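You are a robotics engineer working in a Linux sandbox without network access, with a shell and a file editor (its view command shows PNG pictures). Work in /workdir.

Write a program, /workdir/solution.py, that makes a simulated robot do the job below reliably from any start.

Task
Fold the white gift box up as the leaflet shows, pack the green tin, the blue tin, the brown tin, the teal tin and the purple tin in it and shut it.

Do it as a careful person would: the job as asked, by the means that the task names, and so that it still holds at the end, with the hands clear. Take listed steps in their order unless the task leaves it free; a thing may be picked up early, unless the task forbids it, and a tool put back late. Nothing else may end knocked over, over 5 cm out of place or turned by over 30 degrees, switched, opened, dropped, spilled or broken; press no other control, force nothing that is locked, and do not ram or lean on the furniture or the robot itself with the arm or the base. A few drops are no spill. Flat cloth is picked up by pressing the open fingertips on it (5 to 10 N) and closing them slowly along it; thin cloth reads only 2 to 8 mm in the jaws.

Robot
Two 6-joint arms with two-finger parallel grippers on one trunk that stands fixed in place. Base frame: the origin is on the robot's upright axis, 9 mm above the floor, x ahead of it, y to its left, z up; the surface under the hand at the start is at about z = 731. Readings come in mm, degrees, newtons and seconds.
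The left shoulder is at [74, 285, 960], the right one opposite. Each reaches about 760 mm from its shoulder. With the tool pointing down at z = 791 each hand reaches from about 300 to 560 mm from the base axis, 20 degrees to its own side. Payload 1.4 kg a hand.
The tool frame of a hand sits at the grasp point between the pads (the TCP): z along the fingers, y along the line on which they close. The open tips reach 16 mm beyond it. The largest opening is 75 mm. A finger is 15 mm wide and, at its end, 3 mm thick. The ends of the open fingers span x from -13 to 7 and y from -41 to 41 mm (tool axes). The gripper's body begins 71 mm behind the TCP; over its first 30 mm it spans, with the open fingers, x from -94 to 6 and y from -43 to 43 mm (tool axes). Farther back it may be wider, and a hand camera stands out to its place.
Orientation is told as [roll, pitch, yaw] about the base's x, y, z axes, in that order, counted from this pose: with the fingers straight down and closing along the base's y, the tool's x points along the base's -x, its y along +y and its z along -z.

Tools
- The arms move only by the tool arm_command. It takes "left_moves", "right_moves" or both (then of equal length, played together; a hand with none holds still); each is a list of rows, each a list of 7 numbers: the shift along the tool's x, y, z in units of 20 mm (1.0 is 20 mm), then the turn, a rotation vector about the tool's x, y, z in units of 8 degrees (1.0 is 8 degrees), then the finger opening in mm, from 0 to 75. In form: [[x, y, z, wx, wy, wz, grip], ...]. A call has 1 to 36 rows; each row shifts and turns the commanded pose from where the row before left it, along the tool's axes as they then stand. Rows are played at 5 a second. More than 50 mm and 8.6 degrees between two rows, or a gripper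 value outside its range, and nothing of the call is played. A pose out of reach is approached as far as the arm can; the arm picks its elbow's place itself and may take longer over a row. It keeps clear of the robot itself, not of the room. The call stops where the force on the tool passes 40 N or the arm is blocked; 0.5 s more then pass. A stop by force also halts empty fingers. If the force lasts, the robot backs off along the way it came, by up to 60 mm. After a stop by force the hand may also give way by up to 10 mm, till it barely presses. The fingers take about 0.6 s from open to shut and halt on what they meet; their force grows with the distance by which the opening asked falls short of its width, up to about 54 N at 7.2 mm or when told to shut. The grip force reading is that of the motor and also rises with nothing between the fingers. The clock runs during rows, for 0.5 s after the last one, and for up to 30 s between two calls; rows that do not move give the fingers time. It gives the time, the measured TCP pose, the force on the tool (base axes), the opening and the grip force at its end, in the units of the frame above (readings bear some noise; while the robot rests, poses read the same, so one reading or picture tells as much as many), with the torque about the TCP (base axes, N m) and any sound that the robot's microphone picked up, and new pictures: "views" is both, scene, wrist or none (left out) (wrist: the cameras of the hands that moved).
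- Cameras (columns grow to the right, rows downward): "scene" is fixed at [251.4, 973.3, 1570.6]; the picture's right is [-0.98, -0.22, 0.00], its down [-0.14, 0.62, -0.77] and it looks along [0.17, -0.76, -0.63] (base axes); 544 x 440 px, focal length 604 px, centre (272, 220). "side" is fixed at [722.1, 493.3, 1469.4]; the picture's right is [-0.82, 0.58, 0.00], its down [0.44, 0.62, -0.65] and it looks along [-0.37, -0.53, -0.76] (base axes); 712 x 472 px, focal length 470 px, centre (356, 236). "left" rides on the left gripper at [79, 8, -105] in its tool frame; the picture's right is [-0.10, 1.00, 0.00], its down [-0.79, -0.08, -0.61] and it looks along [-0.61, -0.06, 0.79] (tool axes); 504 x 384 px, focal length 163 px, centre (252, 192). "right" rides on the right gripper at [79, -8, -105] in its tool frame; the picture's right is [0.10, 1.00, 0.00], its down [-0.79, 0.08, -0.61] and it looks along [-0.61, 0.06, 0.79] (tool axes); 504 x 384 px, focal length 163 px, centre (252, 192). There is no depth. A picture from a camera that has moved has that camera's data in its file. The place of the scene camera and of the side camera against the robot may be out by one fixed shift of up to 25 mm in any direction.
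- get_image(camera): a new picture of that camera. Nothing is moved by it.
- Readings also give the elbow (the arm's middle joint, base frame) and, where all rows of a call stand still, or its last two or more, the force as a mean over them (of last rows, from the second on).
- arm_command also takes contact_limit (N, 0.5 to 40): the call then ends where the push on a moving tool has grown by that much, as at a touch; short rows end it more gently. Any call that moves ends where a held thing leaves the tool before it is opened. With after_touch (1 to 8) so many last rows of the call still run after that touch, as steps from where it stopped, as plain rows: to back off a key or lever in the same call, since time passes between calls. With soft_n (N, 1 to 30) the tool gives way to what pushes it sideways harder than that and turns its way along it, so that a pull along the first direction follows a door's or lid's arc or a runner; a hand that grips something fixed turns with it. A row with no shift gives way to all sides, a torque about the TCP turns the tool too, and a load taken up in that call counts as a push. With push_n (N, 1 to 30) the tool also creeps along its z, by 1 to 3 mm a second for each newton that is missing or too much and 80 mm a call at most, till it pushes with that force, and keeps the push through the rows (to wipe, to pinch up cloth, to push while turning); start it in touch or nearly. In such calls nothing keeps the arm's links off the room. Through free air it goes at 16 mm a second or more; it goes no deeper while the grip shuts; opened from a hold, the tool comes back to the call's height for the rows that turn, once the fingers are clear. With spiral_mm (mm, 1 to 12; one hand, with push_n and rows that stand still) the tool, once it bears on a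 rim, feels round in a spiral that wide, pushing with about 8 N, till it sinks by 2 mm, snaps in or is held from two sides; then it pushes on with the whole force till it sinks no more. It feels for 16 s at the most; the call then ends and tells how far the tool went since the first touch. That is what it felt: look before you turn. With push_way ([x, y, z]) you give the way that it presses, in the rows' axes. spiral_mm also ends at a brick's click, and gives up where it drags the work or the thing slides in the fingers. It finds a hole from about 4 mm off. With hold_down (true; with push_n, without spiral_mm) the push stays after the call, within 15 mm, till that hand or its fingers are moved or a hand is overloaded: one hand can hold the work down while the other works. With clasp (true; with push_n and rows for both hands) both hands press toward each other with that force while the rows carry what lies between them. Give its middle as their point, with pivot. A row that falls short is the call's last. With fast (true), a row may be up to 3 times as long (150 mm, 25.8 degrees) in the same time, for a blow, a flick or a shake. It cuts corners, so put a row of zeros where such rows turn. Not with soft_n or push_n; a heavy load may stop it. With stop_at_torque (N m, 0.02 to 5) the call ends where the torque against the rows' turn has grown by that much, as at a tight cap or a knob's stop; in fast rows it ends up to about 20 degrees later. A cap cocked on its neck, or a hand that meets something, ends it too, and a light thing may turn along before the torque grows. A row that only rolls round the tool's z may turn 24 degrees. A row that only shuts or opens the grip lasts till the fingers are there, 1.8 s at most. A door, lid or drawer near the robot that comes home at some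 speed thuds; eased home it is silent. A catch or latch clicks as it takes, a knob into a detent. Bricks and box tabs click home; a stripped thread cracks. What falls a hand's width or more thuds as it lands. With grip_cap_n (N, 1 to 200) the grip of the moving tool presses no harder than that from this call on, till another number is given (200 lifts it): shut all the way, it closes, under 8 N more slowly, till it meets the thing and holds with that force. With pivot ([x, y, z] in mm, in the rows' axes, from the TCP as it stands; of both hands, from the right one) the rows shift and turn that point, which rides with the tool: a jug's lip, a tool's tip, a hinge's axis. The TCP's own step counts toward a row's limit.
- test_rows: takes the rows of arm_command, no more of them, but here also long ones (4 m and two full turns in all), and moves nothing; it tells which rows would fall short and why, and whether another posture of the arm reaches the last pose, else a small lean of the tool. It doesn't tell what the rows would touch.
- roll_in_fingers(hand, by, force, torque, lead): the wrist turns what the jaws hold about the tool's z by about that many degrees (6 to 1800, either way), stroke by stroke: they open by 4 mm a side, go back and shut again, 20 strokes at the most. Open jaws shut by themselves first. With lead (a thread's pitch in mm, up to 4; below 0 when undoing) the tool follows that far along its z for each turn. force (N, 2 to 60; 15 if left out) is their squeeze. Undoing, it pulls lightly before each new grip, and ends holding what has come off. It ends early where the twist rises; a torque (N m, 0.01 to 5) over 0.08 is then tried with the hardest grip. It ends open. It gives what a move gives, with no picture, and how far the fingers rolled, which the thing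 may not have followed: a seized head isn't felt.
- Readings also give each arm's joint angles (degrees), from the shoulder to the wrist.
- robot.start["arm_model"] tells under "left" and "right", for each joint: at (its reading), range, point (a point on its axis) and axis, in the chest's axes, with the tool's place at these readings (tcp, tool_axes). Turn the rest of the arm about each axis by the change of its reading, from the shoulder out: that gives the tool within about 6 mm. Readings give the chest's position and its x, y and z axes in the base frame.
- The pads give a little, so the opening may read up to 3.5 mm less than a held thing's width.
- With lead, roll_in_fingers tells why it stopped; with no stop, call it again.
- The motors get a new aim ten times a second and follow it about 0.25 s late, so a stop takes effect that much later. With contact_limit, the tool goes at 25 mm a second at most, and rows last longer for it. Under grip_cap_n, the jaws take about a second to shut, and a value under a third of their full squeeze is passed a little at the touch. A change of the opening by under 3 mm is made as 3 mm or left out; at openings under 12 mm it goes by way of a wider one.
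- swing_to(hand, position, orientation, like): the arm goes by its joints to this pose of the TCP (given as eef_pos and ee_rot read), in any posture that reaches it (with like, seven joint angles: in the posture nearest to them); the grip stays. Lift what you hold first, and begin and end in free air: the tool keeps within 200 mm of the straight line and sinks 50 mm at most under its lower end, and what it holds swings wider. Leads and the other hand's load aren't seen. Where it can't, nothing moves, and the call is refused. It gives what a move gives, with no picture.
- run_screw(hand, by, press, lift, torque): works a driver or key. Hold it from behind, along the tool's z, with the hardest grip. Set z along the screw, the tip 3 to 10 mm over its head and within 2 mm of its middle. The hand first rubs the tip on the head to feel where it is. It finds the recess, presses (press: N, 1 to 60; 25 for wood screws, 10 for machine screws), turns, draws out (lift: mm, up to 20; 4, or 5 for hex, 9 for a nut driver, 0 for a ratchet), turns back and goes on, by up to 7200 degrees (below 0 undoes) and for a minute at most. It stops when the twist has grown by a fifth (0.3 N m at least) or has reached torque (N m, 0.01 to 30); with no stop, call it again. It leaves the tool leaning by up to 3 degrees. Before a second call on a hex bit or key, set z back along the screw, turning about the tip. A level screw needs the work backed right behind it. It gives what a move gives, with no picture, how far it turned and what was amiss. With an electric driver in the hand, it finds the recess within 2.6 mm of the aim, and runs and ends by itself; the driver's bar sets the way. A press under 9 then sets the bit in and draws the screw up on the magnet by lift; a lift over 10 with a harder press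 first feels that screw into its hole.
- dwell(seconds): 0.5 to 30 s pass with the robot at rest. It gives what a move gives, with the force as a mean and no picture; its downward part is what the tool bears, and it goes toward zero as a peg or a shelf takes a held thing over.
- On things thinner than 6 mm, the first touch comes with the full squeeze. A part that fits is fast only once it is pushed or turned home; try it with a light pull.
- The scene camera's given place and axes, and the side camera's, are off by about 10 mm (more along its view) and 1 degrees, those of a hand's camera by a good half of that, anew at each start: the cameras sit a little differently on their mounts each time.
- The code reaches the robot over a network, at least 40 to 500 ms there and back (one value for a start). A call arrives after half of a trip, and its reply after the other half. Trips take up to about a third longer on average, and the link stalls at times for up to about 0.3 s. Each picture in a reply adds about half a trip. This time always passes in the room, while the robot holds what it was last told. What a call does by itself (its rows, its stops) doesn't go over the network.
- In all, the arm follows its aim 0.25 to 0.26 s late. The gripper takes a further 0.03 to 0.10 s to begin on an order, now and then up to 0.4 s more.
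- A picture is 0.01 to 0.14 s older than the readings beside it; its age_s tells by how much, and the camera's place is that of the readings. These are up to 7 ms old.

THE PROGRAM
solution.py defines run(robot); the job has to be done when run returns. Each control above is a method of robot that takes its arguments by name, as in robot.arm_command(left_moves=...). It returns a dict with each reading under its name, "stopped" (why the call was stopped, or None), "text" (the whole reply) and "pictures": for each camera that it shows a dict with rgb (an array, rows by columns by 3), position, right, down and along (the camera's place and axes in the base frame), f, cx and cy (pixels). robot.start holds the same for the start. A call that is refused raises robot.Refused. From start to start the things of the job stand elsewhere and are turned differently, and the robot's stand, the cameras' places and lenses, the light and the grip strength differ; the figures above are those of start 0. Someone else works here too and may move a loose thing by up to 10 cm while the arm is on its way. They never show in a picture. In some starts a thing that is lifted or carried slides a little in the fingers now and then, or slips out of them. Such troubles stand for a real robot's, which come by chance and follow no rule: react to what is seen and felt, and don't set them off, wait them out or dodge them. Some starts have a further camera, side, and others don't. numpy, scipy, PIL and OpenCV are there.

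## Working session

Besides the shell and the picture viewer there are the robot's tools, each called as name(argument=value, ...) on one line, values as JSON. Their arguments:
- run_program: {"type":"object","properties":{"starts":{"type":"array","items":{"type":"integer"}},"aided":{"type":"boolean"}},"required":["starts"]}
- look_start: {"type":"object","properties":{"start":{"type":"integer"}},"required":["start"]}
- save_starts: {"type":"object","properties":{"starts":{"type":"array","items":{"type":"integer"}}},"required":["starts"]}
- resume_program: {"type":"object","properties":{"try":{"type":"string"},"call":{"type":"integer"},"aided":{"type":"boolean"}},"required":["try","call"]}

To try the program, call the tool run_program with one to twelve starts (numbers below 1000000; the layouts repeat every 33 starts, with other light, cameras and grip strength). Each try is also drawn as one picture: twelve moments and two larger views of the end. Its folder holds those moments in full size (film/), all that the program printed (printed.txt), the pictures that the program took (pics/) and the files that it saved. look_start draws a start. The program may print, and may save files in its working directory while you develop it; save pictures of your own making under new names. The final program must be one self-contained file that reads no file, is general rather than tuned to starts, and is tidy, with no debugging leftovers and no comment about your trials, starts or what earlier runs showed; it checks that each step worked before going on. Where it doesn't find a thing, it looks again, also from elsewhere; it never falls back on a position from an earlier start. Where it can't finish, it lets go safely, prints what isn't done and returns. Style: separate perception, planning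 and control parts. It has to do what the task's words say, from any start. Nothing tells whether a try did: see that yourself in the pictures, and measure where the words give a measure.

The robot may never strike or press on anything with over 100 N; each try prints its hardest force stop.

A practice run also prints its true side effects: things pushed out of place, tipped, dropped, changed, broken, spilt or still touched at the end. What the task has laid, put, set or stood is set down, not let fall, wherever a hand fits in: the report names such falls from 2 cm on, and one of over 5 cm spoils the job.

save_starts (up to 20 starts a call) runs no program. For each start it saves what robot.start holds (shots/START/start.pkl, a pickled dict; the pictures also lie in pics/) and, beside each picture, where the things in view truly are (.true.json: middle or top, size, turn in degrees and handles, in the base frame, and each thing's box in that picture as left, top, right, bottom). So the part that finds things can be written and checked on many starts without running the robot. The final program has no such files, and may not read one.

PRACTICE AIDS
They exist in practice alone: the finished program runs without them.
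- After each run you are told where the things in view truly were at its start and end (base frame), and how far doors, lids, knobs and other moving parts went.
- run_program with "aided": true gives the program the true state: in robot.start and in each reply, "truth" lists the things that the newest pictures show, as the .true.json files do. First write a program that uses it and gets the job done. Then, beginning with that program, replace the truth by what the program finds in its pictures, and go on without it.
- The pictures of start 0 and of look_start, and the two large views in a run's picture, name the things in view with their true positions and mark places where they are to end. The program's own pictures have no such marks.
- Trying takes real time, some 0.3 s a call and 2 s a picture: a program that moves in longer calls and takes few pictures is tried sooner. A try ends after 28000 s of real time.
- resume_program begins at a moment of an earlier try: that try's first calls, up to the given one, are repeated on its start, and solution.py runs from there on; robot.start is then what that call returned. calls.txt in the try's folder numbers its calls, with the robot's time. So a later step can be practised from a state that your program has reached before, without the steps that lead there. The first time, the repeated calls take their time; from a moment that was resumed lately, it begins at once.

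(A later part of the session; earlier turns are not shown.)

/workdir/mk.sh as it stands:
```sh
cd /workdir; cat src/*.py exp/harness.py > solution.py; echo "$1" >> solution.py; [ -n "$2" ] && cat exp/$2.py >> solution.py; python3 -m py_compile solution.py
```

```bash
cd /workdir && cat src/g_job.py
```

```text
class Job:
    """Makes the strokes one after another and checks what each has done."""

    ATTEMPTS, ZEALS = 4, (1, 1.15, 1, 0.85, 1.3, 1.1, 1)
    LOOKOUTS = (None, 0), ("right", -200), ("left", 0), ("right", 0), ("right", -340), ("left", 190)

    def __init__(self, robot):
        self.rig, self.cameras = Rig(robot), list(robot.start["pictures"])
        self.eyes = [vec(*picture["position"])
                     for name, picture in robot.start["pictures"].items() if name not in HANDS]
        self.estimator = self.rig.estimator
        self.scene, self.steps = Scene(self.estimator), folding_steps()
        self.engaged, self.tried, self.setbacks, self.doing = [], [], {}, "looking for the box"

    def run(self):
        self.survey()
        for step in self.steps[:-1]:
            self.fold(step)
        self.pack()
        self.check([OPEN_LID])
        self.fold(self.steps[-1])

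    # Looking

    def planner(self):
        return Planner(self.scene)

    def views(self):
        return [self.rig.view(camera) for camera in self.cameras]

    def glance(self, hand):
        """A picture from a hand's camera. If the box doesn't fit it, all cameras look for the box."""
        view = self.rig.view(hand)
        if self.scene.other_places([view]) or self.scene.follow_box(view) < POOR_FIT:
            if not self.scene.find_box([self.rig.view(camera) for camera in self.cameras if camera != hand] + [view]):
                raise Trouble("the box isn't where it should be")
        return view

    def look(self, without=(), missing=()):
        """Find the box, but for what hangs on some creases, and the tins with all cameras: from where
        the hands wait and, while the box or one of the missing tins isn't seen, from other places."""
        found = []
        for hand, along in self.LOOKOUTS:
            if hand:
                self.attempt(partial(self.rest, other_hand(hand)),
                             partial(self.look_over, hand, apply(self.estimator.box(), (-40, along, 0))))
            views = self.views()
            if self.scene.find_box(views, without):
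                found = views
                self.scene.follow_tins(views)
                if all(colour in {**self.scene.loose, **self.scene.packed} for colour in missing):
                    break
        if not found:
            raise Trouble("the box is nowhere to be seen")
        return found

    def survey(self):
        for facing in (0, 35, -35):
            if facing:
                self.rig.play({hand: [Aim(tool_at(apply(self.rig.tool(hand), TIPS), attitude(facing, 15), TIPS), OPEN)]
                               for hand in HANDS[:1]})
            views = self.views()
            if self.scene.find_blank(views):
                break
        else:
            raise Trouble("the box is nowhere to be seen")
        self.scene.survey(views)
        for along in ((190, -200), (40, -340)):
            for hand, offset in zip(HANDS, along):
                self.look_over(hand, apply(self.estimator.box(), offset * EY))
            self.scene.survey([self.rig.view(hand) for hand in HANDS])
        self.rest(*HANDS)
        self.scene.survey(self.views())

    def look_over(self, hand, point):
        """Bring a hand's camera to where it sees across the bench past a point."""
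        across, planner = self.scene.bench.frame[:3, 0], self.planner()
        spots = [point + (x, y, height) for height, x, y in product((210, 290), (-30, 30, -90), (0, -70, 70, -140))]
        self.go_to(planner.best(lookouts(planner, point + 190 * across, spots), [hand], self.others()))

    def check(self, scans):
        """Read off the pictures which of these angles the creases have."""
        self.scene.read_angles(self.look(scans[0][0]), scans)

    # Moving

    def others(self):
        planner = self.planner()
        return {other_hand(hand): planner.spheres(hand, self.rig.commanded[hand], self.rig.tool(hand))
                for hand in HANDS}

    def go_to(self, choice):
        hand, aim = choice.hand, choice.hover.aim(choice.attitude).placed(self.estimator.box())
        now = self.rig.aim[hand]
        if steps_between(now.tool, aim.tool, 20, 6) > 1:
            way = self.planner().way(hand, now.tool, aim.tool, max(aim.gap, now.gap), self.others()[hand])
            self.rig.play({hand: [Aim(tool, aim.gap) for tool in way[2::3]] + [aim]})

    def rest(self, *hands):
        for hand in hands:
            self.go_to(resting_place(self.planner(), hand, self.eyes, self.others()))

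    def make_way(self, choice):
        """Have the other hand wait clear of a stroke."""
        planner, idle = self.planner(), other_hand(choice.hand)
        taken = np.vstack([self.others()[idle],
                           *planner.spheres(choice.hand, planner.commands(choice.hand, choice.tools), choice.tools)])
        self.go_to(resting_place(planner, idle, self.eyes, {idle: taken}))

    def approach(self, choice):
        """Go to where a stroke begins and make sure that the box is still where it was planned for."""
        before, self.tried = self.estimator.box(), [(choice.hand, choice.tools[0])]
        self.go_to(choice)
        view = self.glance(choice.hand)
        if steps_between(before, self.estimator.box(), 25, 8) > 1:
            raise Trouble("the box has moved")
        return view

    def follow(self, choice, helper=None, partner=None, holding=False):
        """Lead a hand through its marks. A helper braces against its push; a partner moves along with it."""
        rig, paths = self.rig, {}
        movers, braced = [choice] + [partner] * bool(partner), helper and rig.aim[helper.hand]
        self.engaged += movers
        for marks in zip(*[[mover.hover] + mover.marks for mover in movers]):
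            for mover, mark in zip(movers, marks):
                paths.setdefault(mover.hand, []).append(mark.aim(mover.attitude).placed(self.estimator.box()))
            mark, aim = marks[0], paths[choice.hand][-1]
            if helper:
                box = self.estimator.box()
                force = mark.support * braced.force - (1 - mark.support / 2) * aim.force * (1, 1, 0)
                paths.setdefault(helper.hand, []).append(
                    Aim(box @ mark.carry @ inverse(box) @ braced.tool, braced.gap, force, shut=braced.shut))
            if mark.then:
                rig.play(paths, holding)
                paths = {}
            if mark.then == "settle":
                rig.settle(choice.hand)
            elif mark.then == "feel":
                for mover, mark in zip(movers, marks):
                    self.feel(mover, mark)
            elif mark.then == "alone":
                self.let_go(helper)
                helper = None
            elif isinstance(mark.then, str):
                self.make_sure(choice.hand, mark.then)
            elif mark.then:
                rig.wait(mark.then)
        if paths:
            rig.play(paths)

    def make_sure(self, hand, state):
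        """Break a stroke off unless the readings show a hand in this state."""
        aim, miss = self.rig.aim[hand], self.rig.miss(hand)
        _, along, up = miss @ self.estimator.box()[:3, :3]
        state == "gripped" or print("     miss", miss @ self.estimator.box()[:3, :3])  # DEV
        if state == "gripped" and self.rig.gap(hand) < aim.opening() + 0.8:
            raise Trouble("there is nothing between the fingers")
        if state == "arrived" and miss @ unit(aim.force) > 12 or state == "sunk" and up < -5:
            raise Trouble("something is in the way")
        if state == "borne" and max(abs(along), abs(up)) > 6:
            raise Trouble("the fingertips don't rest where they should")

    def feel(self, choice, mark):
        """Correct the height by fingertips that bear on the bench, going lower if they don't yet."""
        for _ in range(2):
            if self.estimator.feel(choice.hand, self.rig.joints(choice.hand), mark.spot, mark.point[2]) > -3:
                return
            self.rig.play({choice.hand: [mark.aim(choice.attitude).placed(self.estimator.box())]})

    def unload(self, hand):
        """Take the load off a hand where it is."""
        aim = self.rig.aim[hand]
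        if aim.force.any():
            idle = Aim(self.rig.tool(hand), aim.gap, shut=aim.shut)
            self.rig.play({hand: [aim.toward(idle, share) for share in (0.4, 0.8, 1)]})

    def let_go(self, choice):
        """Free a hand from what it touches. A tin in its fingers is set down first."""
        hand, rig, box = choice.hand, self.rig, self.estimator.box()
        self.engaged = [other for other in self.engaged if other is not choice]
        self.unload(hand)
        aim, tool = rig.aim[hand], rig.tool(hand)
        gripping = rig.gap(hand) > aim.opening() + 0.8
        if gripping and hasattr(choice, "goal"):
            tool[2, 3] = box[2, 3] + TIN_HEIGHT - 2
        gap = min(OPEN, rig.gap(hand) + 16) if gripping or 0 < aim.gap < 15 else aim.gap
        away = box[:3, :3] @ choice.away if choice.away else -70 * tool[:3, 2]
        rig.play({hand: [Aim(tool, aim.gap, shut=aim.shut, stride=8), Aim(tool, gap, stride=8),
                         Aim(pose(None, away) @ tool, gap, stride=15)]})

    def clear_hands(self, *first):
        """Free both hands and bring them to rest. A hand that is hindered tries again once the other has gone."""
        engaged = self.engaged[::-1]
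        hands = dict.fromkeys([*first, *(choice.hand for choice in engaged), *HANDS])
        moves = ([partial(self.unload, choice.hand) for choice in engaged]
                 + [partial(self.let_go, choice) for choice in engaged]
                 + [partial(self.rest, hand) for hand in hands])
        for _ in range(2):
            moves = [move for move in moves if not self.attempt(move)]

    def attempt(self, *actions):
        """Whether these actions go through, one after another."""
        try:
            for action in actions:
                action()
        except Trouble as trouble:
            print(f"{self.doing}: {trouble}")
            return False
        return True

    def perform(self, choice, **how):
        self.follow(choice, **how)
        self.engaged = [other for other in self.engaged if other is how.get("helper")]

    # Folding

    def fold(self, step):
        """Try a step till it holds, each time in another way and with another push."""
        for tries, zeal in enumerate(self.ZEALS):
            margin = step.margin if tries < 2 else 0
            for earlier in () if self.done(step, margin) else step.needs:
                self.fold(earlier)
            if self.done(step, margin):
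                return
            self.doing, self.scene.setbacks = step.label, self.setbacks.setdefault(step, [])
            self.attempt(partial(self.make_room, step), partial(self.make_strokes, step, zeal))
            self.estimator.expect_shift(4, 2)
            self.clear_hands()
            self.check(step.scans)
            if not self.done(step, margin):
                self.setbacks[step] += self.tried
                step.strokes, step.otherwise = step.otherwise, step.strokes
        if not self.done(step, 0):
            raise Trouble("the fold doesn't hold")

    def done(self, step, margin):
        return step.done(self.estimator.angles(), self.rig.clicks, margin)

    def make_strokes(self, step, zeal):
        choice, helper, _ = plan_step(self.planner(), step)
        if hasattr(choice, "y"):
            choice.marks = choice.script(helper.y - choice.y)
        choice.marks = [mark.but(force=mark.force * (zeal, zeal, 1)) for mark in choice.marks]
        self.make_way(helper or choice)
        if helper:
            self.approach(helper)
            self.follow(helper)
            self.expect(helper.bends, 6)
        self.approach(choice)
        self.perform(choice, helper=helper)
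        self.expect(step.leaves, 6)
        step.silent_turns -= 1
        self.unload(other_hand(choice.hand))
        self.rest(choice.hand)

    def expect(self, angles, spread):
        for name, angle in angles.items():
            self.estimator.expect_angle(name, angle, spread)

    def has_room(self, steps):
        """Whether the first of these steps can be made here, and with it those that work on the same part."""
        together = {raise_front: 3, bend_rim: 2, loosen_lid: 2}.get(steps[0].strokes, 1)
        angles = accumulate([step.leaves for step in steps], lambda bent, more: {**bent, **more},
                            initial=self.estimator.angles())
        return all(step_cost(Planner(self.scene, angles=bent), step) < FAIR
                   for step, bent in zip(steps[:together], angles))

    def make_room(self, step):
        """Where a step is hard to make, move the box, and first the tins that are in its way.
        The box trails the soft arms, so each further move aims farther beyond the goal."""
        alike = [later for later in self.steps[self.steps.index(step):] if later.suits == step.suits]
        if self.has_room(alike):
            return
        goal, colours, swept = better_place(self.scene, alike)
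        for colour in colours:
            self.move_tin(colour, lambda: tin_parking(self.scene, colour, swept, self.scene.loose[colour]))
        for moves in range(4):
            near = steps_between(self.estimator.box(), goal, 9, 3)
            if near == 1 or moves and near < 4 and self.has_room(alike):
                return
            choice, partner, _ = box_move(self.planner(), blend(self.estimator.box(), goal, 1 + 0.8 * moves / near))
            self.make_way(choice)
            for mover in filter(None, (choice, partner)):
                self.approach(mover)
            self.perform(choice, partner=partner)
            self.estimator.expect_shift(10, 4, goal)
            self.clear_hands(choice.hand)
            self.look()

    # Packing

    def move_tin(self, colour, plan):
        """Make a planned stroke on a tin once the hand's camera has seen it where the plan has it,
        and see where the stroke has left it."""
        scene = self.scene
        for _ in range(self.ATTEMPTS):
            choice, expected = plan(), scene.loose[colour]
            self.make_way(choice)
            if not scene.sight_tin([self.approach(choice)], colour, expected + square_grid(5, 130)):
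                break
            if colour in scene.packed:
                return
            if np.linalg.norm(scene.loose[colour] - expected) < 15:
                choice.marks = choice.script(apply(inverse(self.estimator.box()), scene.loose[colour]))
                self.perform(choice, holding=True)
                goal = apply(self.estimator.box(), choice.goal)
                scene.note_tin(colour, goal)
                if scene.sight_tin([self.glance(choice.hand)], colour, goal + square_grid(5, 130)):
                    return
                break
        raise Trouble(f"the {colour} tin isn't where it should be")

    def pack(self):
        scene, failures = self.scene, dict.fromkeys(TIN_HUES, 0)
        for _ in range(6 * len(TIN_HUES)):
            if len(scene.packed) == len(TIN_HUES):
                return self.clear_hands()
            front = apply(self.estimator.box(), (-40, -150, 0))
            colour = min((name for name in TIN_HUES if name not in scene.packed),
                         key=lambda name: 150 * failures[name] + np.linalg.norm(scene.loose.get(name, front) - front))
            self.doing, scene.setbacks = f"packing the {colour} tin", self.setbacks.setdefault(colour, [])
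            move = partial(self.move_tin, colour, partial(tin_packing, scene, colour))
            if colour not in scene.loose or not self.attempt(move):
                failures[colour] += 1
                scene.setbacks += self.tried
                self.clear_hands()
                scene.note_tin(colour, None)
                self.look(missing=[colour])
        raise Trouble("it can't be got into the box")


def run(robot):
    job = Job(robot)
    try:
        job.run()
    except (Trouble, robot.Refused) as trouble:
        print(f"Not done from {job.doing} on: {trouble}")
        with suppress(robot.Refused):
            job.clear_hands()
```

```bash
cd /workdir && ./mk.sh "" && tail -5 solution.py && cat exp/harness.py | head -150
```

```text
    except Stop: pass
    except Exception: print(traceback.format_exc()[-900:])
    j=jobs[0];import resource;print(f'END {time.time()-t:.0f}s {resource.getrusage(0).ru_maxrss//1024}M cpu {time.process_time()-c:.0f}s calls {j.spy.n} views {len(j.shots)}',vars(j.spy).get('tr','')[:50])
    pickle.dump(j.spy.calls,open('calls.pkl','wb'));pickle.dump((dict(j.spy.start),j.shots),open('views.pkl','wb'));print(' '*3100+'.')



import time,pickle,traceback,copy
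NOSIDE=0;RESUME=None;UNTIL=99;AID=False;STEPS=0;CHECKS=999
np.set_printoptions(suppress=True,precision=1,linewidth=200)
TN={'left side':'side-','right side':'side+','left front ear':'front ear-','right front ear':'front ear+','left back ear':'back ear-','right back ear':'back ear+','front wall':'front','wall top':'rim','inner wall':'inner','back wall':'back','lid':'lid','left lid wing':'wing-','right lid wing':'wing+','lid flap':'flap'}
def f0(v): return '['+' '.join(f'{x:.0f}' for x in v)+']'
def fpr(c):
    e=Rotation.from_matrix(c.marks[-1].swing@c.attitude@np.diag([-1.,1,-1])).as_euler('ZXY',degrees=True)
    return f'{c.hand[0]}{f0(c.marks[0].point[:2])}({e[0]:.0f},{-e[2]:.0f},{e[1]:.0f})'+''.join(f' {k}={v:.0f}' for k,v in c.least.items() if v<1)
class Spy:
    def __init__(s,robot):
        s.r=robot;s.start=dict(robot.start);s.start['pictures']={k:v for k,v in s.start['pictures'].items() if not(NOSIDE and k=='side')};s.Refused=robot.Refused;s.n=0;s.calls=[];s.ang={};s.tins=[];s.place=None;s.take(robot.start)
    def take(s,r):
        if r.get('truth'): s.tins=[t['centre'] for t in r['truth'] if t['name']=='tin']
        for t in r.get('truth',[]):
            if t['name']=='white gift box': s.place=vec(*t['centre'][:2],t['foot_top_z'][0],t['yaw']);s.tilt=t['tilt']
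            elif 'now' in t and t['name'][15:] in TN: s.ang[TN[t['name'][15:]]]=t['now']
    def __getattr__(s,k):
        def f(**kw):
            if k=='test_rows':
                r=s.r.test_rows(**kw);s.n+=1;s.tr=r['text'];'heard' in s.tr and print('   !! test_rows',s.n,s.tr[-80:]);return r
            r=getattr(s.r,k)(**kw);s.n+=1;s.take(r);s.calls.append((s.n,k,kw,{a:b for a,b in r.items() if a!='pictures'}))
            extra=[l for l in r['text'].split('\n') if not l.startswith(('stops so','left_','right_','time_s','chest','left joints allow','right joints allow','taken','head pan')) and 'so far' not in l]
            if extra: print('   !!',s.n,[e.replace('hand out of reach, approached as far as the arm can','OOR')[:110] for e in extra])
            return r
        return f
class Stop(Exception): pass
def pack_view(v): return dict(name=v.name,png=cv2.imencode('.png',v.rgb)[1],pic={k:x for k,x in v.picture.items() if k!='rgb'},joints=v.joints,gaps=v.gaps,**v.dev)
_vi=View.__init__
def _vinit(s,name,picture,*a): _vi(s,name,picture,*a);s.picture=picture
View.__init__=_vinit
def pick_ck(st):
    cks=[pickle.load(open('/workdir/runs/%s/%s.ck'%r,'rb')) for r in (RESUME if isinstance(RESUME,list) else [RESUME])]
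    return min(cks,key=lambda c:abs(c['rig']['reply']['time_s']-st['time_s'])/20+sum(np.abs(np.subtract(c['rig']['reply'][k],st[k])).sum() for k in ('left_eef_pos','right_eef_pos')))
CH=36;_send=Rig._send
def _chunked(s,orders):
    for i in range(0,len(orders),CH):
        rest=_send(s,orders[i:i+CH])
        if CH<36:
            h=TRACED[0];E=s.estimator;B=E.box();sp=s.robot
            T=inverse(B)@s.tool(h);ch={k:v for k,v in sp.ang.items() if abs(v-SHOWN.get(k,0))>.6};SHOWN.update(ch)
            print('      ',sp.n,*[apply(T,finger_spot(d,s.gap(h),6)).round(1) for d in (-1,1)],'F'+f0(-s.force(h)@B[:3,:3]),*[f'{k}={v:.0f}' for k,v in ch.items()])
        if rest: return rest+orders[i+CH:]
    return []
Rig._send=_chunked
BOTH=0;FS='';FINE=0;TRACED=[0];SHOWN={}
class DevJob(Job):
    def __init__(s,robot):
        s.spy=Spy(robot);s.ck=ck=RESUME and pick_ck(robot.start);s.shots=[];s.checks=[]
        if ck: s.spy.start=ck['start'];vars(s.spy).update(ck['spy'])
        super().__init__(s.spy);E=s.estimator;view=s.rig.view;s.at=ck['at'] if ck else -1
        def spied(camera):
            v=view(camera);v.dev=dict(n=s.spy.n,ang=dict(s.spy.ang),place=s.spy.place,tins=s.spy.tins,state=E.state.copy(),cov=E.covariance.astype('f4'),loose=dict(s.scene.loose),packed=dict(s.scene.packed),doing=s.doing,k=len(s.shots));s.shots.append(pack_view(v));return v
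        s.rig.view=spied
        if ck:
            E.state,E.covariance=ck['E'];vars(s.rig).update(ck['rig']);s.rig.aim={h:Aim(**a) for h,a in ck['aim'].items()}
            B=s.scene.bench=Bench.__new__(Bench);B.frame=ck['frame'];B.distances=ck['dist'].astype('f4');s.scene.loose,s.scene.packed=ck['tins'];vars(s).update(ck.get('job',{}))
    def save(s,at):
        if at>UNTIL or STEPS and at>=s.at+STEPS: raise Stop
        E=s.estimator;B=s.scene.bench
        pickle.dump(dict(at=at,start=dict(s.spy.start),spy={k:getattr(s.spy,k) for k in ('n','ang','place','tins')},E=(E.state,E.covariance),aim={h:vars(a) for h,a in s.rig.aim.items()},
            rig={k:v for k,v in vars(s.rig).items() if k not in ('robot','arms','estimator','aim','view')},frame=B.frame,dist=np.minimum(B.distances,255).round().astype('u1'),tins=(s.scene.loose,s.scene.packed),job={k:getattr(s,k) for k in ('locked',) if hasattr(s,k)}),open(f'{at}.ck','wb'))
    def report(s,tag,names=()):
        E=s.estimator;a=E.angles();t=s.spy.ang
        print(f'  {tag} #{s.spy.n} box{f0(E.part("place"))}'+(f' err{f0(E.part("place")-s.spy.place)}' if s.spy.place is not None else ''),*[f'{k}={a[k]:.0f}/{t.get(k,np.nan):.0f}' for k in a if k in names or abs(a[k]-t.get(k,a[k]))>7])
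    def tins(s):
        T=np.array(s.spy.tins).reshape(-1,3);print('  tins',*[f'{c[:2]}{f0(p[:2])}'+(f'e{np.linalg.norm((T-p)[:,:2],axis=1).min():.0f}' if len(T) else '') for c,p in s.scene.loose.items()])
    def survey(s):
        if not s.ck: super().survey();s.report('survey');s.tins()
    def fold(s,step,*a):
        if s.deep: return super().fold(step,*a)
        at=s.steps.index(step);at+=at==len(s.steps)-1
        if at>=s.at: s.save(at);print(f'{at} {step.label} #{s.spy.n}');s.deep=1;super().fold(step);s.deep=0
    deep=0
    def pack(s):
        at=len(s.steps)-1
        if at>=s.at: s.save(at);print(f'{at} pack #{s.spy.n}');s.tins();super().pack()
    def check(s,scans):
        step=next((t for t in s.steps if t.scans is scans and t.label==s.doing),s.steps[-1]);r=super().check(scans);s.report('check',step.leaves)
        for k,v in s.spy.ang.items():
            if AID and abs(s.estimator.angles()[k]-v)>(4 if k in step.leaves else 12): s.estimator.expect_angle(k,v,3)
        s.checks.append(1)
        if len(s.checks)>=CHECKS: raise Stop
        return r
    def follow(s,c,*a,**k):
        global CH
        n=s.spy.n;FEEL.clear();TRACED[0]=c.hand;CH=FINE if FINE and ('helper' in k or BOTH) and re.search(FS,s.doing) else 36
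        try: super().follow(c,*a,**k)
        finally: CH=36;print('   ',fpr(c),f'#{n}',f0(c.goal) if hasattr(c,'goal') else '',*FEEL)
    def move_tin(s,c,plan):
        super().move_tin(c,plan);T=np.array(s.spy.tins).reshape(-1,3);p=dict(zip({**s.scene.loose,**s.scene.packed},s.scene.tins()))[c]
        print('    ',c,'packed'*(c in s.scene.packed),f0(apply(inverse(s.estimator.box()),p)),f'e{np.linalg.norm((T-p)[:,:2],axis=1).min():.0f}' if len(T) else '')
    def make_room(s,step):
        b=s.estimator.box();super().make_room(step)
        if not np.allclose(b,s.estimator.box()): s.report('moved')
_fe=Estimator.feel
def _feel(s,*a):
    m=_fe(s,*a);FEEL.append(f'{m:.1f}');return m
FEEL=[];Estimator.feel=_feel
_bp=better_place
def better_place(*a):
    r=_bp(*a);print('  goal',f0([*r[0][:2,3],azimuth(r[0][:3,0])]),r[1]);return r
_run=run
def run(robot):
    global Job
    jobs=[];t=time.time();c=time.process_time()
    def Job(r): jobs.append(DevJob(r));return jobs[0]
    try: _run(robot)
    except Stop: pass
    except Exception: print(traceback.format_exc()[-900:])
    j=jobs[0];import resource;print(f'END {time.time()-t:.0f}s {resource.getrusage(0).ru_maxrss//1024}M cpu {time.process_time()-c:.0f}s calls {j.spy.n} views {len(j.shots)}',vars(j.spy).get('tr','')[:50])
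    pickle.dump(j.spy.calls,open('calls.pkl','wb'));pickle.dump((dict(j.spy.start),j.shots),open('views.pkl','wb'));print(' '*3100+'.')
```

run_program(starts=[201,204,209,214,216,219,223,226,229,202], aided=true)

```text
start 201: the program ran to its end; ended at 1958 s after 1083 calls; force stops 0; side effects: none; picture: runs/115_start201/film.png
truly, at the start (base frame, mm): white gift box middle [434.0, 274.0, 750.0], turned -7.0 degrees; tin middle [276.0, -149.0, 761.0], turned 83.0 degrees; white gift box inside top [434.0, 276.0, 751.0], turned -7.0 degrees; tin middle [492.0, 19.0, 761.0], turned -153.0 degrees; tin middle [662.0, -67.0, 761.0], turned 63.0 degrees; tin middle [327.0, -56.0, 761.0], turned 13.0 degrees; tin middle [576.0, -111.0, 761.0], turned -10.0 degrees; white gift box left front ear middle [307.0, 168.0, 750.0], turned to -0.0 degrees (shut 90.0, open 0.0); stone tree base middle [405.0, -468.0, 878.0], turned -101.0 degrees; white gift box left side middle [322.0, 288.0, 750.0], turned to 0.0 degrees (shut 90.0, open 0.0); white gift box front wall middle [420.0, 157.0, 750.0], turned to -0.0 degrees (shut 90.0, open 0.0); white gift box wall top middle [417.0, 132.0, 750.0], turned to -0.0 degrees (shut 90.0, open 0.0); white gift box inner wall middle [414.0, 108.0, 750.0], turned to 0.0 degrees (shut 90.0, open 0.0); driftwood stick middle [375.0, -279.0, 757.0], turned -103.0 degrees; driftwood stick middle [319.0, -253.0, 757.0], turned -104.0 degrees; driftwood stick middle [439.0, -266.0, 757.0], turned -99.0 degrees
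truly, at the end (base frame, mm): stone tree base middle [405.0, -468.0, 878.0], turned -101.0 degrees; driftwood stick middle [375.0, -279.0, 757.0], turned -103.0 degrees; driftwood stick middle [319.0, -253.0, 757.0], turned -104.0 degrees; driftwood stick middle [439.0, -266.0, 757.0], turned -99.0 degrees; driftwood stick middle [491.0, -311.0, 757.0], turned -107.0 degrees; driftwood stick middle [554.0, -303.0, 757.0], turned -100.0 degrees; white gift box wall top middle [409.0, -97.0, 793.0], turned to 80.1 degrees (shut 90.0, open 0.0); driftwood stick middle [424.0, -629.0, 757.0], turned -96.0 degrees; white gift box front wall middle [409.0, -101.0, 771.0], turned to 89.4 degrees (shut 90.0, open 0.0); white gift box inner wall middle [409.0, -93.0, 773.0], turned to 98.8 degrees (shut 90.0, open 0.0); drag knob middle [484.0, 729.0, 758.0], turned -101.0 degrees; leaflet middle [663.0, -518.0, 881.0], turned -101.0 degrees; driftwood stick middle [486.0, -652.0, 757.0], turned -98.0 degrees; new spool middle [582.0, 710.0, 768.0], turned 169.0 degrees; white gift box left side middle [315.0, -6.0, 771.0], turned to 89.5 degrees (shut 90.0, open 0.0); white gift box left lid wing middle [321.0, -2.0, 773.0], turned to 92.9 degrees (shut 90.0, open 0.0)
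truly, parts that move: white gift box left front ear turns from 90 (shut) to 0 (open) degrees: -0 at the start, -7 to 136.8 on the way, 89.5 at the end; white gift box left side turns from 90 (shut) to 0 (open) degrees: 0 at the start, -0.1 to 137.7 on the way, 89.5 at the end; white gift box front wall turns from 90 (shut) to 0 (open) degrees: -0 at the start, -0 to 90.7 on the way, 89.4 at the end; white gift box wall top turns from 90 (shut) to 0 (open) degrees: -0 at the start, -0.1 to 117.2 on the way, 80.1 at the end; white gift box inner wall turns from 90 (shut) to 0 (open) degrees: 0 at the start, 0 to 102.7 on the way, 98.8 at the end; white gift box lid turns from 90 (shut) to 0 (open) degrees: 0 at the start, -0.2 to 94.5 on the way, 94.5 at the end; white gift box back wall turns from 90 (shut) to 0 (open) degrees: -0 at the start, -0.3 to 90.6 on the way, 87.5 at the end; white gift box left lid wing turns from 90 (shut) to 0 (open) degrees: 0 at the start, 0 to 156.6 on the way, 92.9 at the end
                                                                                                                                                                                                                                                                                                                                                                                                                                                                                                                                                                                                                                                                                                                                                                                                                                                                                                                                                                                                                                                                                                                                                                                                                                                                                                                                                                                                                              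                                                                                                                                                                                                                                                                                                                                                                                                                                                                                                                                                                                                                                                                                                                                                                                                                                                                                                                                                                                                                                                                                                                                                                    .

start 204: the program ran to its end; ended at 2173 s after 1105 calls; force stops 0; side effects: none; picture: runs/115_start204/film.png
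truly, at the start (base frame, mm): white gift box middle [488.0, 249.0, 751.0], turned 15.0 degrees; tin middle [358.0, 40.0, 762.0], turned 159.0 degrees; white gift box inside top [487.0, 251.0, 752.0], turned 15.0 degrees; tin middle [484.0, 0.0, 762.0], turned -173.0 degrees; tin middle [343.0, -88.0, 762.0], turned -152.0 degrees; tin middle [615.0, 11.0, 762.0], turned -32.0 degrees; tin middle [710.0, 64.0, 762.0], turned 148.0 degrees; white gift box left side middle [378.0, 221.0, 751.0], turned to 0.0 degrees (shut 90.0, open 0.0); white gift box left front ear middle [408.0, 104.0, 751.0], turned to -0.0 degrees (shut 90.0, open 0.0); white gift box left back ear middle [349.0, 335.0, 751.0], turned to 0.0 degrees (shut 90.0, open 0.0); white gift box front wall middle [517.0, 135.0, 751.0], turned to -0.0 degrees (shut 90.0, open 0.0); driftwood stick middle [406.0, -244.0, 758.0], turned -88.0 degrees; white gift box back wall middle [458.0, 364.0, 751.0], turned to -0.0 degrees (shut 90.0, open 0.0); white gift box wall top middle [524.0, 110.0, 751.0], turned to 0.0 degrees (shut 90.0, open 0.0); white gift box inner wall middle [530.0, 87.0, 751.0], turned to 0.0 degrees (shut 90.0, open 0.0); driftwood stick middle [467.0, -254.0, 758.0], turned -87.0 degrees
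truly, at the end (base frame, mm): white gift box middle [395.0, 22.0, 751.0], turned 4.0 degrees; white gift box inside top [395.0, 24.0, 752.0], turned 4.0 degrees; driftwood stick middle [406.0, -244.0, 758.0], turned -88.0 degrees; driftwood stick middle [467.0, -254.0, 758.0], turned -87.0 degrees; stone tree base middle [547.0, -427.0, 879.0], turned -85.0 degrees; white gift box back wall middle [387.0, 120.0, 772.0], turned to 87.5 degrees (shut 90.0, open 0.0); leaflet middle [722.0, 412.0, 882.0], turned -84.0 degrees; driftwood stick middle [525.0, -224.0, 758.0], turned -83.0 degrees; white gift box wall top middle [402.0, -71.0, 794.0], turned to 81.2 degrees (shut 90.0, open 0.0); white gift box front wall middle [402.0, -74.0, 772.0], turned to 89.4 degrees (shut 90.0, open 0.0); white gift box inner wall middle [401.0, -67.0, 774.0], turned to 97.8 degrees (shut 90.0, open 0.0); new spool middle [395.0, 754.0, 769.0], turned -175.0 degrees; drag knob middle [296.0, 745.0, 759.0], turned -85.0 degrees; driftwood stick middle [587.0, -253.0, 758.0], turned -91.0 degrees; white gift box lid middle [394.0, 29.0, 790.0], turned to 94.6 degrees (shut 90.0, open 0.0)
truly, parts that move: white gift box left side turns from 90 (shut) to 0 (open) degrees: 0 at the start, -0.1 to 140.4 on the way, 89.5 at the end; white gift box left front ear turns from 90 (shut) to 0 (open) degrees: -0 at the start, -12.6 to 136.7 on the way, 89.5 at the end; white gift box left back ear turns from 90 (shut) to 0 (open) degrees: 0 at the start, -11.6 to 142.8 on the way, 89.3 at the end; white gift box front wall turns from 90 (shut) to 0 (open) degrees: -0 at the start, -0 to 90.6 on the way, 89.4 at the end; white gift box back wall turns from 90 (shut) to 0 (open) degrees: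 -0 at the start, -0 to 90.6 on the way, 87.5 at the end; white gift box wall top turns from 90 (shut) to 0 (open) degrees: 0 at the start, -0.1 to 122.5 on the way, 81.2 at the end; white gift box inner wall turns from 90 (shut) to 0 (open) degrees: 0 at the start, 0 to 105.5 on the way, 97.8 at the end; white gift box lid turns from 90 (shut) to 0 (open) degrees: 0 at the start, -1.7 to 94.6 on the way, 94.6 at the end
                                                                                                                                                                                                                                                                                                                                                                                                                                                                                                                                                                                                                                                                                                                                                                                                                                                                                                                                                                                                                                                                                                                                                                                                                                                                                                                                                                                                                                                                                                                                                                                                                                                                                                                                                                                                                                                                                                                                                                                                                                                       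                                                                                                                                                                                                                                                                                                                                                                                                                                                                                                                                           .

start 209: the program ran to its end; ended at 2403 s after 1305 calls; force stops 0; side effects: none; picture: runs/115_start209/film.png
truly, at the start (base frame, mm): white gift box middle [278.0, 198.0, 744.0], turned 47.0 degrees; tin middle [305.0, -89.0, 756.0], turned -174.0 degrees; white gift box inside top [277.0, 199.0, 746.0], turned 47.0 degrees; tin middle [494.0, -30.0, 756.0], turned 133.0 degrees; tin middle [715.0, 22.0, 756.0], turned -4.0 degrees; tin middle [669.0, 128.0, 756.0], turned -41.0 degrees; tin middle [566.0, 89.0, 756.0], turned 160.0 degrees; white gift box right side middle [354.0, 281.0, 744.0], turned to 0.0 degrees (shut 90.0, open 0.0); white gift box right back ear middle [268.0, 361.0, 744.0], turned to 0.0 degrees (shut 90.0, open 0.0); white gift box back wall middle [191.0, 278.0, 744.0], turned to -0.0 degrees (shut 90.0, open 0.0); white gift box front wall middle [365.0, 118.0, 744.0], turned to -0.0 degrees (shut 90.0, open 0.0); white gift box right front ear middle [443.0, 200.0, 744.0], turned to -0.0 degrees (shut 90.0, open 0.0); white gift box left front ear middle [290.0, 33.0, 744.0], turned to 0.0 degrees (shut 90.0, open 0.0); white gift box wall top middle [383.0, 101.0, 744.0], turned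 to 0.0 degrees (shut 90.0, open 0.0); leaflet middle [527.0, 378.0, 876.0], turned -56.0 degrees; white gift box left side middle [201.0, 115.0, 744.0], turned to 0.0 degrees (shut 90.0, open 0.0)
truly, at the end (base frame, mm): white gift box inside top [405.0, 35.0, 746.0], turned 5.0 degrees; leaflet middle [527.0, 378.0, 876.0], turned -56.0 degrees; driftwood stick middle [477.0, -256.0, 751.0], turned -63.0 degrees; driftwood stick middle [536.0, -239.0, 751.0], turned -62.0 degrees; garage door panel middle [594.0, 651.0, 979.0], turned to -0.0 degrees (shut 0.0, open 88.0); white gift box back wall middle [396.0, 130.0, 766.0], turned to 87.4 degrees (shut 90.0, open 0.0); white gift box wall top middle [413.0, -60.0, 788.0], turned to 81.1 degrees (shut 90.0, open 0.0); driftwood stick middle [575.0, -187.0, 751.0], turned -58.0 degrees; white gift box front wall middle [413.0, -63.0, 766.0], turned to 89.4 degrees (shut 90.0, open 0.0); white gift box inner wall middle [412.0, -56.0, 767.0], turned to 97.8 degrees (shut 90.0, open 0.0); white gift box lid flap middle [412.0, -52.0, 764.0], turned to 85.0 degrees (shut 90.0, open 0.0); corroded spool middle [154.0, 708.0, 763.0], turned -150.0 degrees; stone tree base middle [682.0, -362.0, 873.0], turned -60.0 degrees; new spool middle [42.0, 642.0, 763.0], turned -150.0 degrees; driftwood stick middle [645.0, -187.0, 751.0], turned -66.0 degrees; white gift box lid middle [404.0, 40.0, 784.0], turned to 94.6 degrees (shut 90.0, open 0.0)
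truly, parts that move: white gift box right side turns from 90 (shut) to 0 (open) degrees: 0 at the start, 0 to 137.2 on the way, 89.5 at the end; white gift box right back ear turns from 90 (shut) to 0 (open) degrees: 0 at the start, -1 to 139.2 on the way, 89.3 at the end; white gift box back wall turns from 90 (shut) to 0 (open) degrees: -0 at the start, -1.9 to 90.6 on the way, 87.4 at the end; white gift box front wall turns from 90 (shut) to 0 (open) degrees: -0 at the start, -0 to 90.8 on the way, 89.4 at the end; white gift box right front ear turns from 90 (shut) to 0 (open) degrees: -0 at the start, -5.8 to 144.6 on the way, 89.5 at the end; white gift box left front ear turns from 90 (shut) to 0 (open) degrees: 0 at the start, -7.2 to 136.7 on the way, 89.5 at the end; white gift box wall top turns from 90 (shut) to 0 (open) degrees: 0 at the start, -0.1 to 113.7 on the way, 81.1 at the end; white gift box left side turns from 90 (shut) to 0 (open) degrees: 0 at the start, 0 to 137.8 on the way, 89.5 at the end
                                                                                                                                                                                                                                                                                                                                                                                                                                                                                                                                                                                                                                                                                                                                                                                                                                                                                                                                                                                                                                                                                                                                                                                                                                                                                                                                                                                                                 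                                                                                                                                                                                                                                                                                                                                                                                                                                                                                                                                                                                                                                                                                                                                                                                                                                                                                                                                                                                                                                                                                                                                                                                 .

start 214: the program ran to its end; ended at 1859 s after 965 calls; force stops 0; side effects: none; picture: runs/115_start214/film.png
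truly, at the start (base frame, mm): white gift box middle [502.0, -14.0, 745.0], turned 19.0 degrees; tin middle [344.0, -284.0, 756.0], turned 140.0 degrees; white gift box inside top [502.0, -13.0, 746.0], turned 19.0 degrees; tin middle [357.0, -185.0, 756.0], turned 140.0 degrees; tin middle [595.0, -255.0, 756.0], turned -98.0 degrees; tin middle [758.0, -302.0, 756.0], turned -60.0 degrees; tin middle [759.0, -172.0, 756.0], turned -73.0 degrees; white gift box left back ear middle [358.0, 61.0, 745.0], turned to 0.0 degrees (shut 90.0, open 0.0); driftwood stick middle [367.0, -452.0, 752.0], turned -99.0 degrees; white gift box left lid wing middle [330.0, 175.0, 745.0], turned to 0.0 degrees (shut 90.0, open 0.0); driftwood stick middle [424.0, -473.0, 752.0], turned -98.0 degrees; white gift box left side middle [395.0, -50.0, 745.0], turned to 0.0 degrees (shut 90.0, open 0.0); driftwood stick middle [487.0, -455.0, 752.0], turned -94.0 degrees; white gift box left front ear middle [433.0, -164.0, 745.0], turned to -0.0 degrees (shut 90.0, open 0.0); white gift box back wall middle [465.0, 98.0, 745.0], turned to -0.0 degrees (shut 90.0, open 0.0); white gift box lid middle [429.0, 205.0, 745.0], turned to 0.0 degrees (shut 90.0, open 0.0)
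truly, at the end (base frame, mm): white gift box middle [398.0, 7.0, 745.0], turned 2.0 degrees; white gift box inside top [398.0, 9.0, 746.0], turned 2.0 degrees; driftwood stick middle [367.0, -452.0, 752.0], turned -99.0 degrees; driftwood stick middle [424.0, -473.0, 752.0], turned -98.0 degrees; drag knob middle [449.0, 540.0, 753.0], turned -96.0 degrees; driftwood stick middle [487.0, -455.0, 752.0], turned -94.0 degrees; new spool middle [549.0, 530.0, 763.0], turned 174.0 degrees; driftwood stick middle [543.0, -496.0, 752.0], turned -102.0 degrees; white gift box wall top middle [400.0, -86.0, 788.0], turned to 80.8 degrees (shut 90.0, open 0.0); white gift box back wall middle [395.0, 105.0, 766.0], turned to 88.1 degrees (shut 90.0, open 0.0); white gift box front wall middle [400.0, -89.0, 766.0], turned to 89.4 degrees (shut 90.0, open 0.0); white gift box inner wall middle [400.0, -82.0, 768.0], turned to 98.1 degrees (shut 90.0, open 0.0); stone tree base middle [470.0, -659.0, 873.0], turned -96.0 degrees; driftwood stick middle [605.0, -482.0, 752.0], turned -95.0 degrees; corroded spool middle [678.0, 515.0, 763.0], turned 174.0 degrees; white gift box lid middle [398.0, 14.0, 784.0], turned to 93.9 degrees (shut 90.0, open 0.0)
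truly, parts that move: white gift box left back ear turns from 90 (shut) to 0 (open) degrees: 0 at the start, -6.3 to 136.8 on the way, 89.4 at the end; white gift box left lid wing turns from 90 (shut) to 0 (open) degrees: 0 at the start, 0 to 155.7 on the way, 92.5 at the end; white gift box left side turns from 90 (shut) to 0 (open) degrees: 0 at the start, 0 to 137.4 on the way, 89.4 at the end; white gift box left front ear turns from 90 (shut) to 0 (open) degrees: -0 at the start, -6.3 to 137.9 on the way, 89.5 at the end; white gift box back wall turns from 90 (shut) to 0 (open) degrees: -0 at the start, -0 to 90.6 on the way, 88.1 at the end; white gift box lid turns from 90 (shut) to 0 (open) degrees: 0 at the start, -1.6 to 93.9 on the way, 93.9 at the end; white gift box right lid wing turns from 90 (shut) to 0 (open) degrees: 0 at the start, 0 to 157 on the way, 93.3 at the end; white gift box lid flap turns from 90 (shut) to 0 (open) degrees: 0 at the start, -13.5 to 133.2 on the way, 85.9 at the end
                                                                                                                                                                                                                                                                                                                                                                                                                                                                                                                                                                                                                                                                                                                                                                                                                                                                                                                                                                                                                                                                                                                                                                                                                                                                                                                                                                                                                          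                                                                                                                                                                                                                                                                                                                                                                                                                                                                                                                                                                                                                                                                                                                                                                                                                                                                                                                                                                                                                                                                                                                                                                        .

start 216: the program ran to its end; ended at 1894 s after 1060 calls; force stops 0; side effects: none; picture: runs/115_start216/film.png
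truly, at the start (base frame, mm): white gift box middle [395.0, 252.0, 743.0], turned 4.0 degrees; tin middle [391.0, 9.0, 754.0], turned 126.0 degrees; white gift box inside top [395.0, 254.0, 744.0], turned 4.0 degrees; tin middle [486.0, -40.0, 754.0], turned 103.0 degrees; tin middle [583.0, 112.0, 754.0], turned -144.0 degrees; tin middle [629.0, 29.0, 754.0], turned -104.0 degrees; tin middle [697.0, 105.0, 754.0], turned -129.0 degrees; white gift box left side middle [283.0, 245.0, 743.0], turned to 0.0 degrees (shut 90.0, open 0.0); white gift box left back ear middle [275.0, 362.0, 743.0], turned to 0.0 degrees (shut 90.0, open 0.0); white gift box left front ear middle [291.0, 124.0, 743.0], turned to 0.0 degrees (shut 90.0, open 0.0); white gift box back wall middle [388.0, 370.0, 743.0], turned to -0.0 degrees (shut 90.0, open 0.0); white gift box front wall middle [403.0, 134.0, 743.0], turned to -0.0 degrees (shut 90.0, open 0.0); white gift box wall top middle [405.0, 109.0, 743.0], turned to 0.0 degrees (shut 90.0, open 0.0); white gift box inner wall middle [406.0, 85.0, 743.0], turned to 0.0 degrees (shut 90.0, open 0.0); white gift box right side middle [508.0, 259.0, 743.0], turned to 0.0 degrees (shut 90.0, open 0.0); driftwood stick middle [488.0, -229.0, 750.0], turned -79.0 degrees
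truly, at the end (base frame, mm): white gift box back wall middle [402.0, 186.0, 765.0], turned to 87.3 degrees (shut 90.0, open 0.0); white gift box lid middle [404.0, 95.0, 783.0], turned to 94.8 degrees (shut 90.0, open 0.0); white gift box left lid wing middle [318.0, 91.0, 766.0], turned to 92.1 degrees (shut 90.0, open 0.0); driftwood stick middle [488.0, -229.0, 750.0], turned -79.0 degrees; white gift box left side middle [313.0, 86.0, 765.0], turned to 89.5 degrees (shut 90.0, open 0.0); driftwood stick middle [549.0, -229.0, 750.0], turned -78.0 degrees; white gift box right side middle [496.0, 91.0, 765.0], turned to 89.5 degrees (shut 90.0, open 0.0); leaflet middle [691.0, 391.0, 874.0], turned -70.0 degrees; white gift box wall top middle [407.0, -5.0, 787.0], turned to 80.2 degrees (shut 90.0, open 0.0); stone tree base middle [657.0, -387.0, 871.0], turned -76.0 degrees; white gift box inner wall middle [407.0, -1.0, 766.0], turned to 98.7 degrees (shut 90.0, open 0.0); white gift box front wall middle [407.0, -9.0, 765.0], turned to 89.4 degrees (shut 90.0, open 0.0); driftwood stick middle [602.0, -190.0, 750.0], turned -74.0 degrees
truly, parts that move: white gift box left side turns from 90 (shut) to 0 (open) degrees: 0 at the start, 0 to 136 on the way, 89.5 at the end; white gift box left back ear turns from 90 (shut) to 0 (open) degrees: 0 at the start, -3.4 to 138.3 on the way, 89.3 at the end; white gift box left front ear turns from 90 (shut) to 0 (open) degrees: 0 at the start, -3.5 to 135 on the way, 89.5 at the end; white gift box back wall turns from 90 (shut) to 0 (open) degrees: -0 at the start, -0.2 to 90.6 on the way, 87.3 at the end; white gift box front wall turns from 90 (shut) to 0 (open) degrees: -0 at the start, -0.2 to 90.7 on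 the way, 89.4 at the end; white gift box wall top turns from 90 (shut) to 0 (open) degrees: 0 at the start, -0.2 to 112.9 on the way, 80.2 at the end; white gift box inner wall turns from 90 (shut) to 0 (open) degrees: 0 at the start, 0 to 104.8 on the way, 98.7 at the end; white gift box right side turns from 90 (shut) to 0 (open) degrees: 0 at the start, 0 to 137.9 on the way, 89.5 at the end
                                                                                                                                                                                                                                                                                                                                                                                                                                                                                                                                                                                                                                                                                                                                                                                                                                                                                                                                                                                                                                                                                                                                                                                                                                                                                                                                                                                                                                                                                                                                                                                                                                                                                                                                                                                                                                                                                                                                                                                                                                                                                 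                                                                                                                                                                                                                                                                                                                                                                                                                                                                                                                 .

start 219: the program ran to its end; ended at 1645 s after 901 calls; force stops 0; side effects: none; picture: runs/115_start219/film.png
truly, at the start (base frame, mm): white gift box middle [487.0, -22.0, 735.0], turned -10.0 degrees; tin middle [285.0, -341.0, 746.0], turned 8.0 degrees; white gift box inside top [488.0, -20.0, 736.0], turned -10.0 degrees; tin middle [584.0, -299.0, 746.0], turned -34.0 degrees; tin middle [329.0, -237.0, 746.0], turned -134.0 degrees; tin middle [434.0, -314.0, 746.0], turned 79.0 degrees; tin middle [688.0, -346.0, 746.0], turned 173.0 degrees; white gift box left side middle [376.0, -2.0, 735.0], turned to 0.0 degrees (shut 90.0, open 0.0); white gift box left back ear middle [397.0, 114.0, 735.0], turned to 0.0 degrees (shut 90.0, open 0.0); white gift box left front ear middle [355.0, -121.0, 735.0], turned to -0.0 degrees (shut 90.0, open 0.0); driftwood stick middle [297.0, -488.0, 742.0], turned -105.0 degrees; driftwood stick middle [352.0, -515.0, 742.0], turned -104.0 degrees; white gift box back wall middle [508.0, 95.0, 735.0], turned to -0.0 degrees (shut 90.0, open 0.0); driftwood stick middle [416.0, -504.0, 742.0], turned -100.0 degrees; white gift box left lid wing middle [426.0, 227.0, 735.0], turned to 0.0 degrees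 (shut 90.0, open 0.0); white gift box front wall middle [467.0, -138.0, 735.0], turned to -0.0 degrees (shut 90.0, open 0.0)
truly, at the end (base frame, mm): white gift box inside top [398.0, 23.0, 736.0], turned 2.0 degrees; driftwood stick middle [297.0, -488.0, 742.0], turned -105.0 degrees; driftwood stick middle [352.0, -515.0, 742.0], turned -104.0 degrees; driftwood stick middle [416.0, -504.0, 742.0], turned -100.0 degrees; drag knob middle [514.0, 507.0, 743.0], turned -131.0 degrees; new spool middle [585.0, 468.0, 753.0], turned 168.0 degrees; driftwood stick middle [467.0, -551.0, 742.0], turned -108.0 degrees; driftwood stick middle [530.0, -544.0, 742.0], turned -101.0 degrees; white gift box back wall middle [394.0, 119.0, 757.0], turned to 87.4 degrees (shut 90.0, open 0.0); white gift box wall top middle [402.0, -72.0, 779.0], turned to 81.0 degrees (shut 90.0, open 0.0); white gift box front wall middle [402.0, -76.0, 757.0], turned to 89.4 degrees (shut 90.0, open 0.0); white gift box inner wall middle [402.0, -69.0, 758.0], turned to 97.9 degrees (shut 90.0, open 0.0); corroded spool middle [711.0, 440.0, 753.0], turned 168.0 degrees; stone tree base middle [377.0, -705.0, 863.0], turned -102.0 degrees; white gift box lid middle [398.0, 28.0, 775.0], turned to 94.6 degrees (shut 90.0, open 0.0)
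truly, parts that move: white gift box left side turns from 90 (shut) to 0 (open) degrees: 0 at the start, 0 to 136.2 on the way, 89.5 at the end; white gift box left back ear turns from 90 (shut) to 0 (open) degrees: 0 at the start, -3.9 to 138.9 on the way, 89.3 at the end; white gift box left front ear turns from 90 (shut) to 0 (open) degrees: -0 at the start, -3.9 to 142.1 on the way, 89.5 at the end; white gift box back wall turns from 90 (shut) to 0 (open) degrees: -0 at the start, -0 to 90.6 on the way, 87.4 at the end; white gift box left lid wing turns from 90 (shut) to 0 (open) degrees: 0 at the start, 0 to 154.7 on the way, 91.4 at the end; white gift box front wall turns from 90 (shut) to 0 (open) degrees: -0 at the start, -0.1 to 90.6 on the way, 89.4 at the end; white gift box lid turns from 90 (shut) to 0 (open) degrees: 0 at the start, -1.5 to 94.6 on the way, 94.6 at the end; white gift box right lid wing turns from 90 (shut) to 0 (open) degrees: 0 at the start, -0.3 to 156.1 on the way, 92.5 at the end
                                                                                                                                                                                                                                                                                                                                                                                                                                                                                                                                                                                                                                                                                                                                                                                                                                                                                                                                                                                                                                                                                                                                                                                                                                                                                                                                                                                                                    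                                                                                                                                                                                                                                                                                                                                                                                                                                                                                                                                                                                                                                                                                                                                                                                                                                                                                                                                                                                                                                                                                                                                                                              .

start 223: the program ran to its end; ended at 2091 s after 1158 calls; force stops 3, the hardest at 53 N; side effects: none; picture: runs/115_start223/film.png
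truly, at the start (base frame, mm): white gift box middle [487.0, 22.0, 749.0], turned -2.0 degrees; tin middle [337.0, -190.0, 761.0], turned 140.0 degrees; white gift box inside top [487.0, 23.0, 751.0], turned -2.0 degrees; tin middle [285.0, -89.0, 761.0], turned -124.0 degrees; tin middle [594.0, -215.0, 761.0], turned 119.0 degrees; tin middle [739.0, -100.0, 761.0], turned -51.0 degrees; tin middle [686.0, -282.0, 761.0], turned -92.0 degrees; white gift box left side middle [374.0, 25.0, 749.0], turned to 0.0 degrees (shut 90.0, open 0.0); white gift box left back ear middle [378.0, 142.0, 749.0], turned to 0.0 degrees (shut 90.0, open 0.0); driftwood stick middle [333.0, -360.0, 756.0], turned -101.0 degrees; white gift box back wall middle [491.0, 140.0, 749.0], turned to -0.0 degrees (shut 90.0, open 0.0); white gift box left front ear middle [371.0, -95.0, 749.0], turned to -0.0 degrees (shut 90.0, open 0.0); white gift box left lid wing middle [390.0, 259.0, 749.0], turned to 0.0 degrees (shut 90.0, open 0.0); driftwood stick middle [390.0, -384.0, 756.0], turned -100.0 degrees; driftwood stick middle [453.0, -368.0, 756.0], turned -96.0 degrees; white gift box inner wall middle [482.0, -146.0, 749.0], turned to 0.0 degrees (shut 90.0, open 0.0)
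truly, at the end (base frame, mm): white gift box middle [424.0, 93.0, 749.0], turned 1.0 degrees; tin middle [422.0, 96.0, 764.0], turned 140.0 degrees; white gift box inside top [424.0, 94.0, 751.0], turned 1.0 degrees; tin middle [376.0, 45.0, 764.0], turned -124.0 degrees; tin middle [374.0, 138.0, 764.0], turned 122.0 degrees; tin middle [467.0, 50.0, 764.0], turned 29.0 degrees; tin middle [463.0, 145.0, 764.0], turned -94.0 degrees; white gift box lid flap middle [419.0, 334.0, 915.0], turned to 78.9 degrees (shut 90.0, open 0.0); white gift box left lid wing middle [334.0, 275.0, 842.0], turned to 92.0 degrees (shut 90.0, open 0.0); white gift box lid middle [420.0, 288.0, 830.0], turned to 40.0 degrees (shut 90.0, open 0.0); white gift box right lid wing middle [507.0, 279.0, 842.0], turned to 92.2 degrees (shut 90.0, open 0.0); driftwood stick middle [333.0, -360.0, 756.0], turned -101.0 degrees; driftwood stick middle [390.0, -384.0, 756.0], turned -100.0 degrees; white gift box left back ear middle [354.0, 189.0, 771.0], turned to 78.1 degrees (shut 90.0, open 0.0); driftwood stick middle [453.0, -368.0, 756.0], turned -96.0 degrees; white gift box back wall middle [422.0, 211.0, 754.0], turned to 11.7 degrees (shut 90.0, open 0.0)
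truly, parts that move: white gift box left side turns from 90 (shut) to 0 (open) degrees: 0 at the start, 0 to 138.7 on the way, 88.7 at the end; white gift box left back ear turns from 90 (shut) to 0 (open) degrees: 0 at the start, -0.8 to 132.2 on the way, 78.1 at the end; white gift box back wall turns from 90 (shut) to 0 (open) degrees: -0 at the start, -1.8 to 26.1 on the way, 11.7 at the end; white gift box left front ear turns from 90 (shut) to 0 (open) degrees: -0 at the start, -9.1 to 133.4 on the way, 89.5 at the end; white gift box left lid wing turns from 90 (shut) to 0 (open) degrees: 0 at the start, 0 to 154.2 on the way, 92 at the end; white gift box inner wall turns from 90 (shut) to 0 (open) degrees: 0 at the start, 0 to 100.5 on the way, 96 at the end; white gift box lid turns from 90 (shut) to 0 (open) degrees: 0 at the start, -0.2 to 96.2 on the way, 40 at the end; white gift box right lid wing turns from 90 (shut) to 0 (open) degrees: 0 at the start, 0 to 154.3 on the way, 92.2 at the end
                                                                                                                                                                                                                                                                                                                                                                                                                                                                                                                                                                                                                                                                                                                                                                                                                                                                                                                                                                                                                                                                                                                                                                                                                                                                                                                                                                                                                              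                                                                                                                                                                                                                                                                                                                                                                                                                                                                                                                                                                                                                                                                                                                                                                                                                                                                                                                                                                                                                                                                                                                                                                    .

start 226: the program ran to its end; ended at 1868 s after 1098 calls; force stops 0; side effects: none; picture: runs/115_start226/film.png
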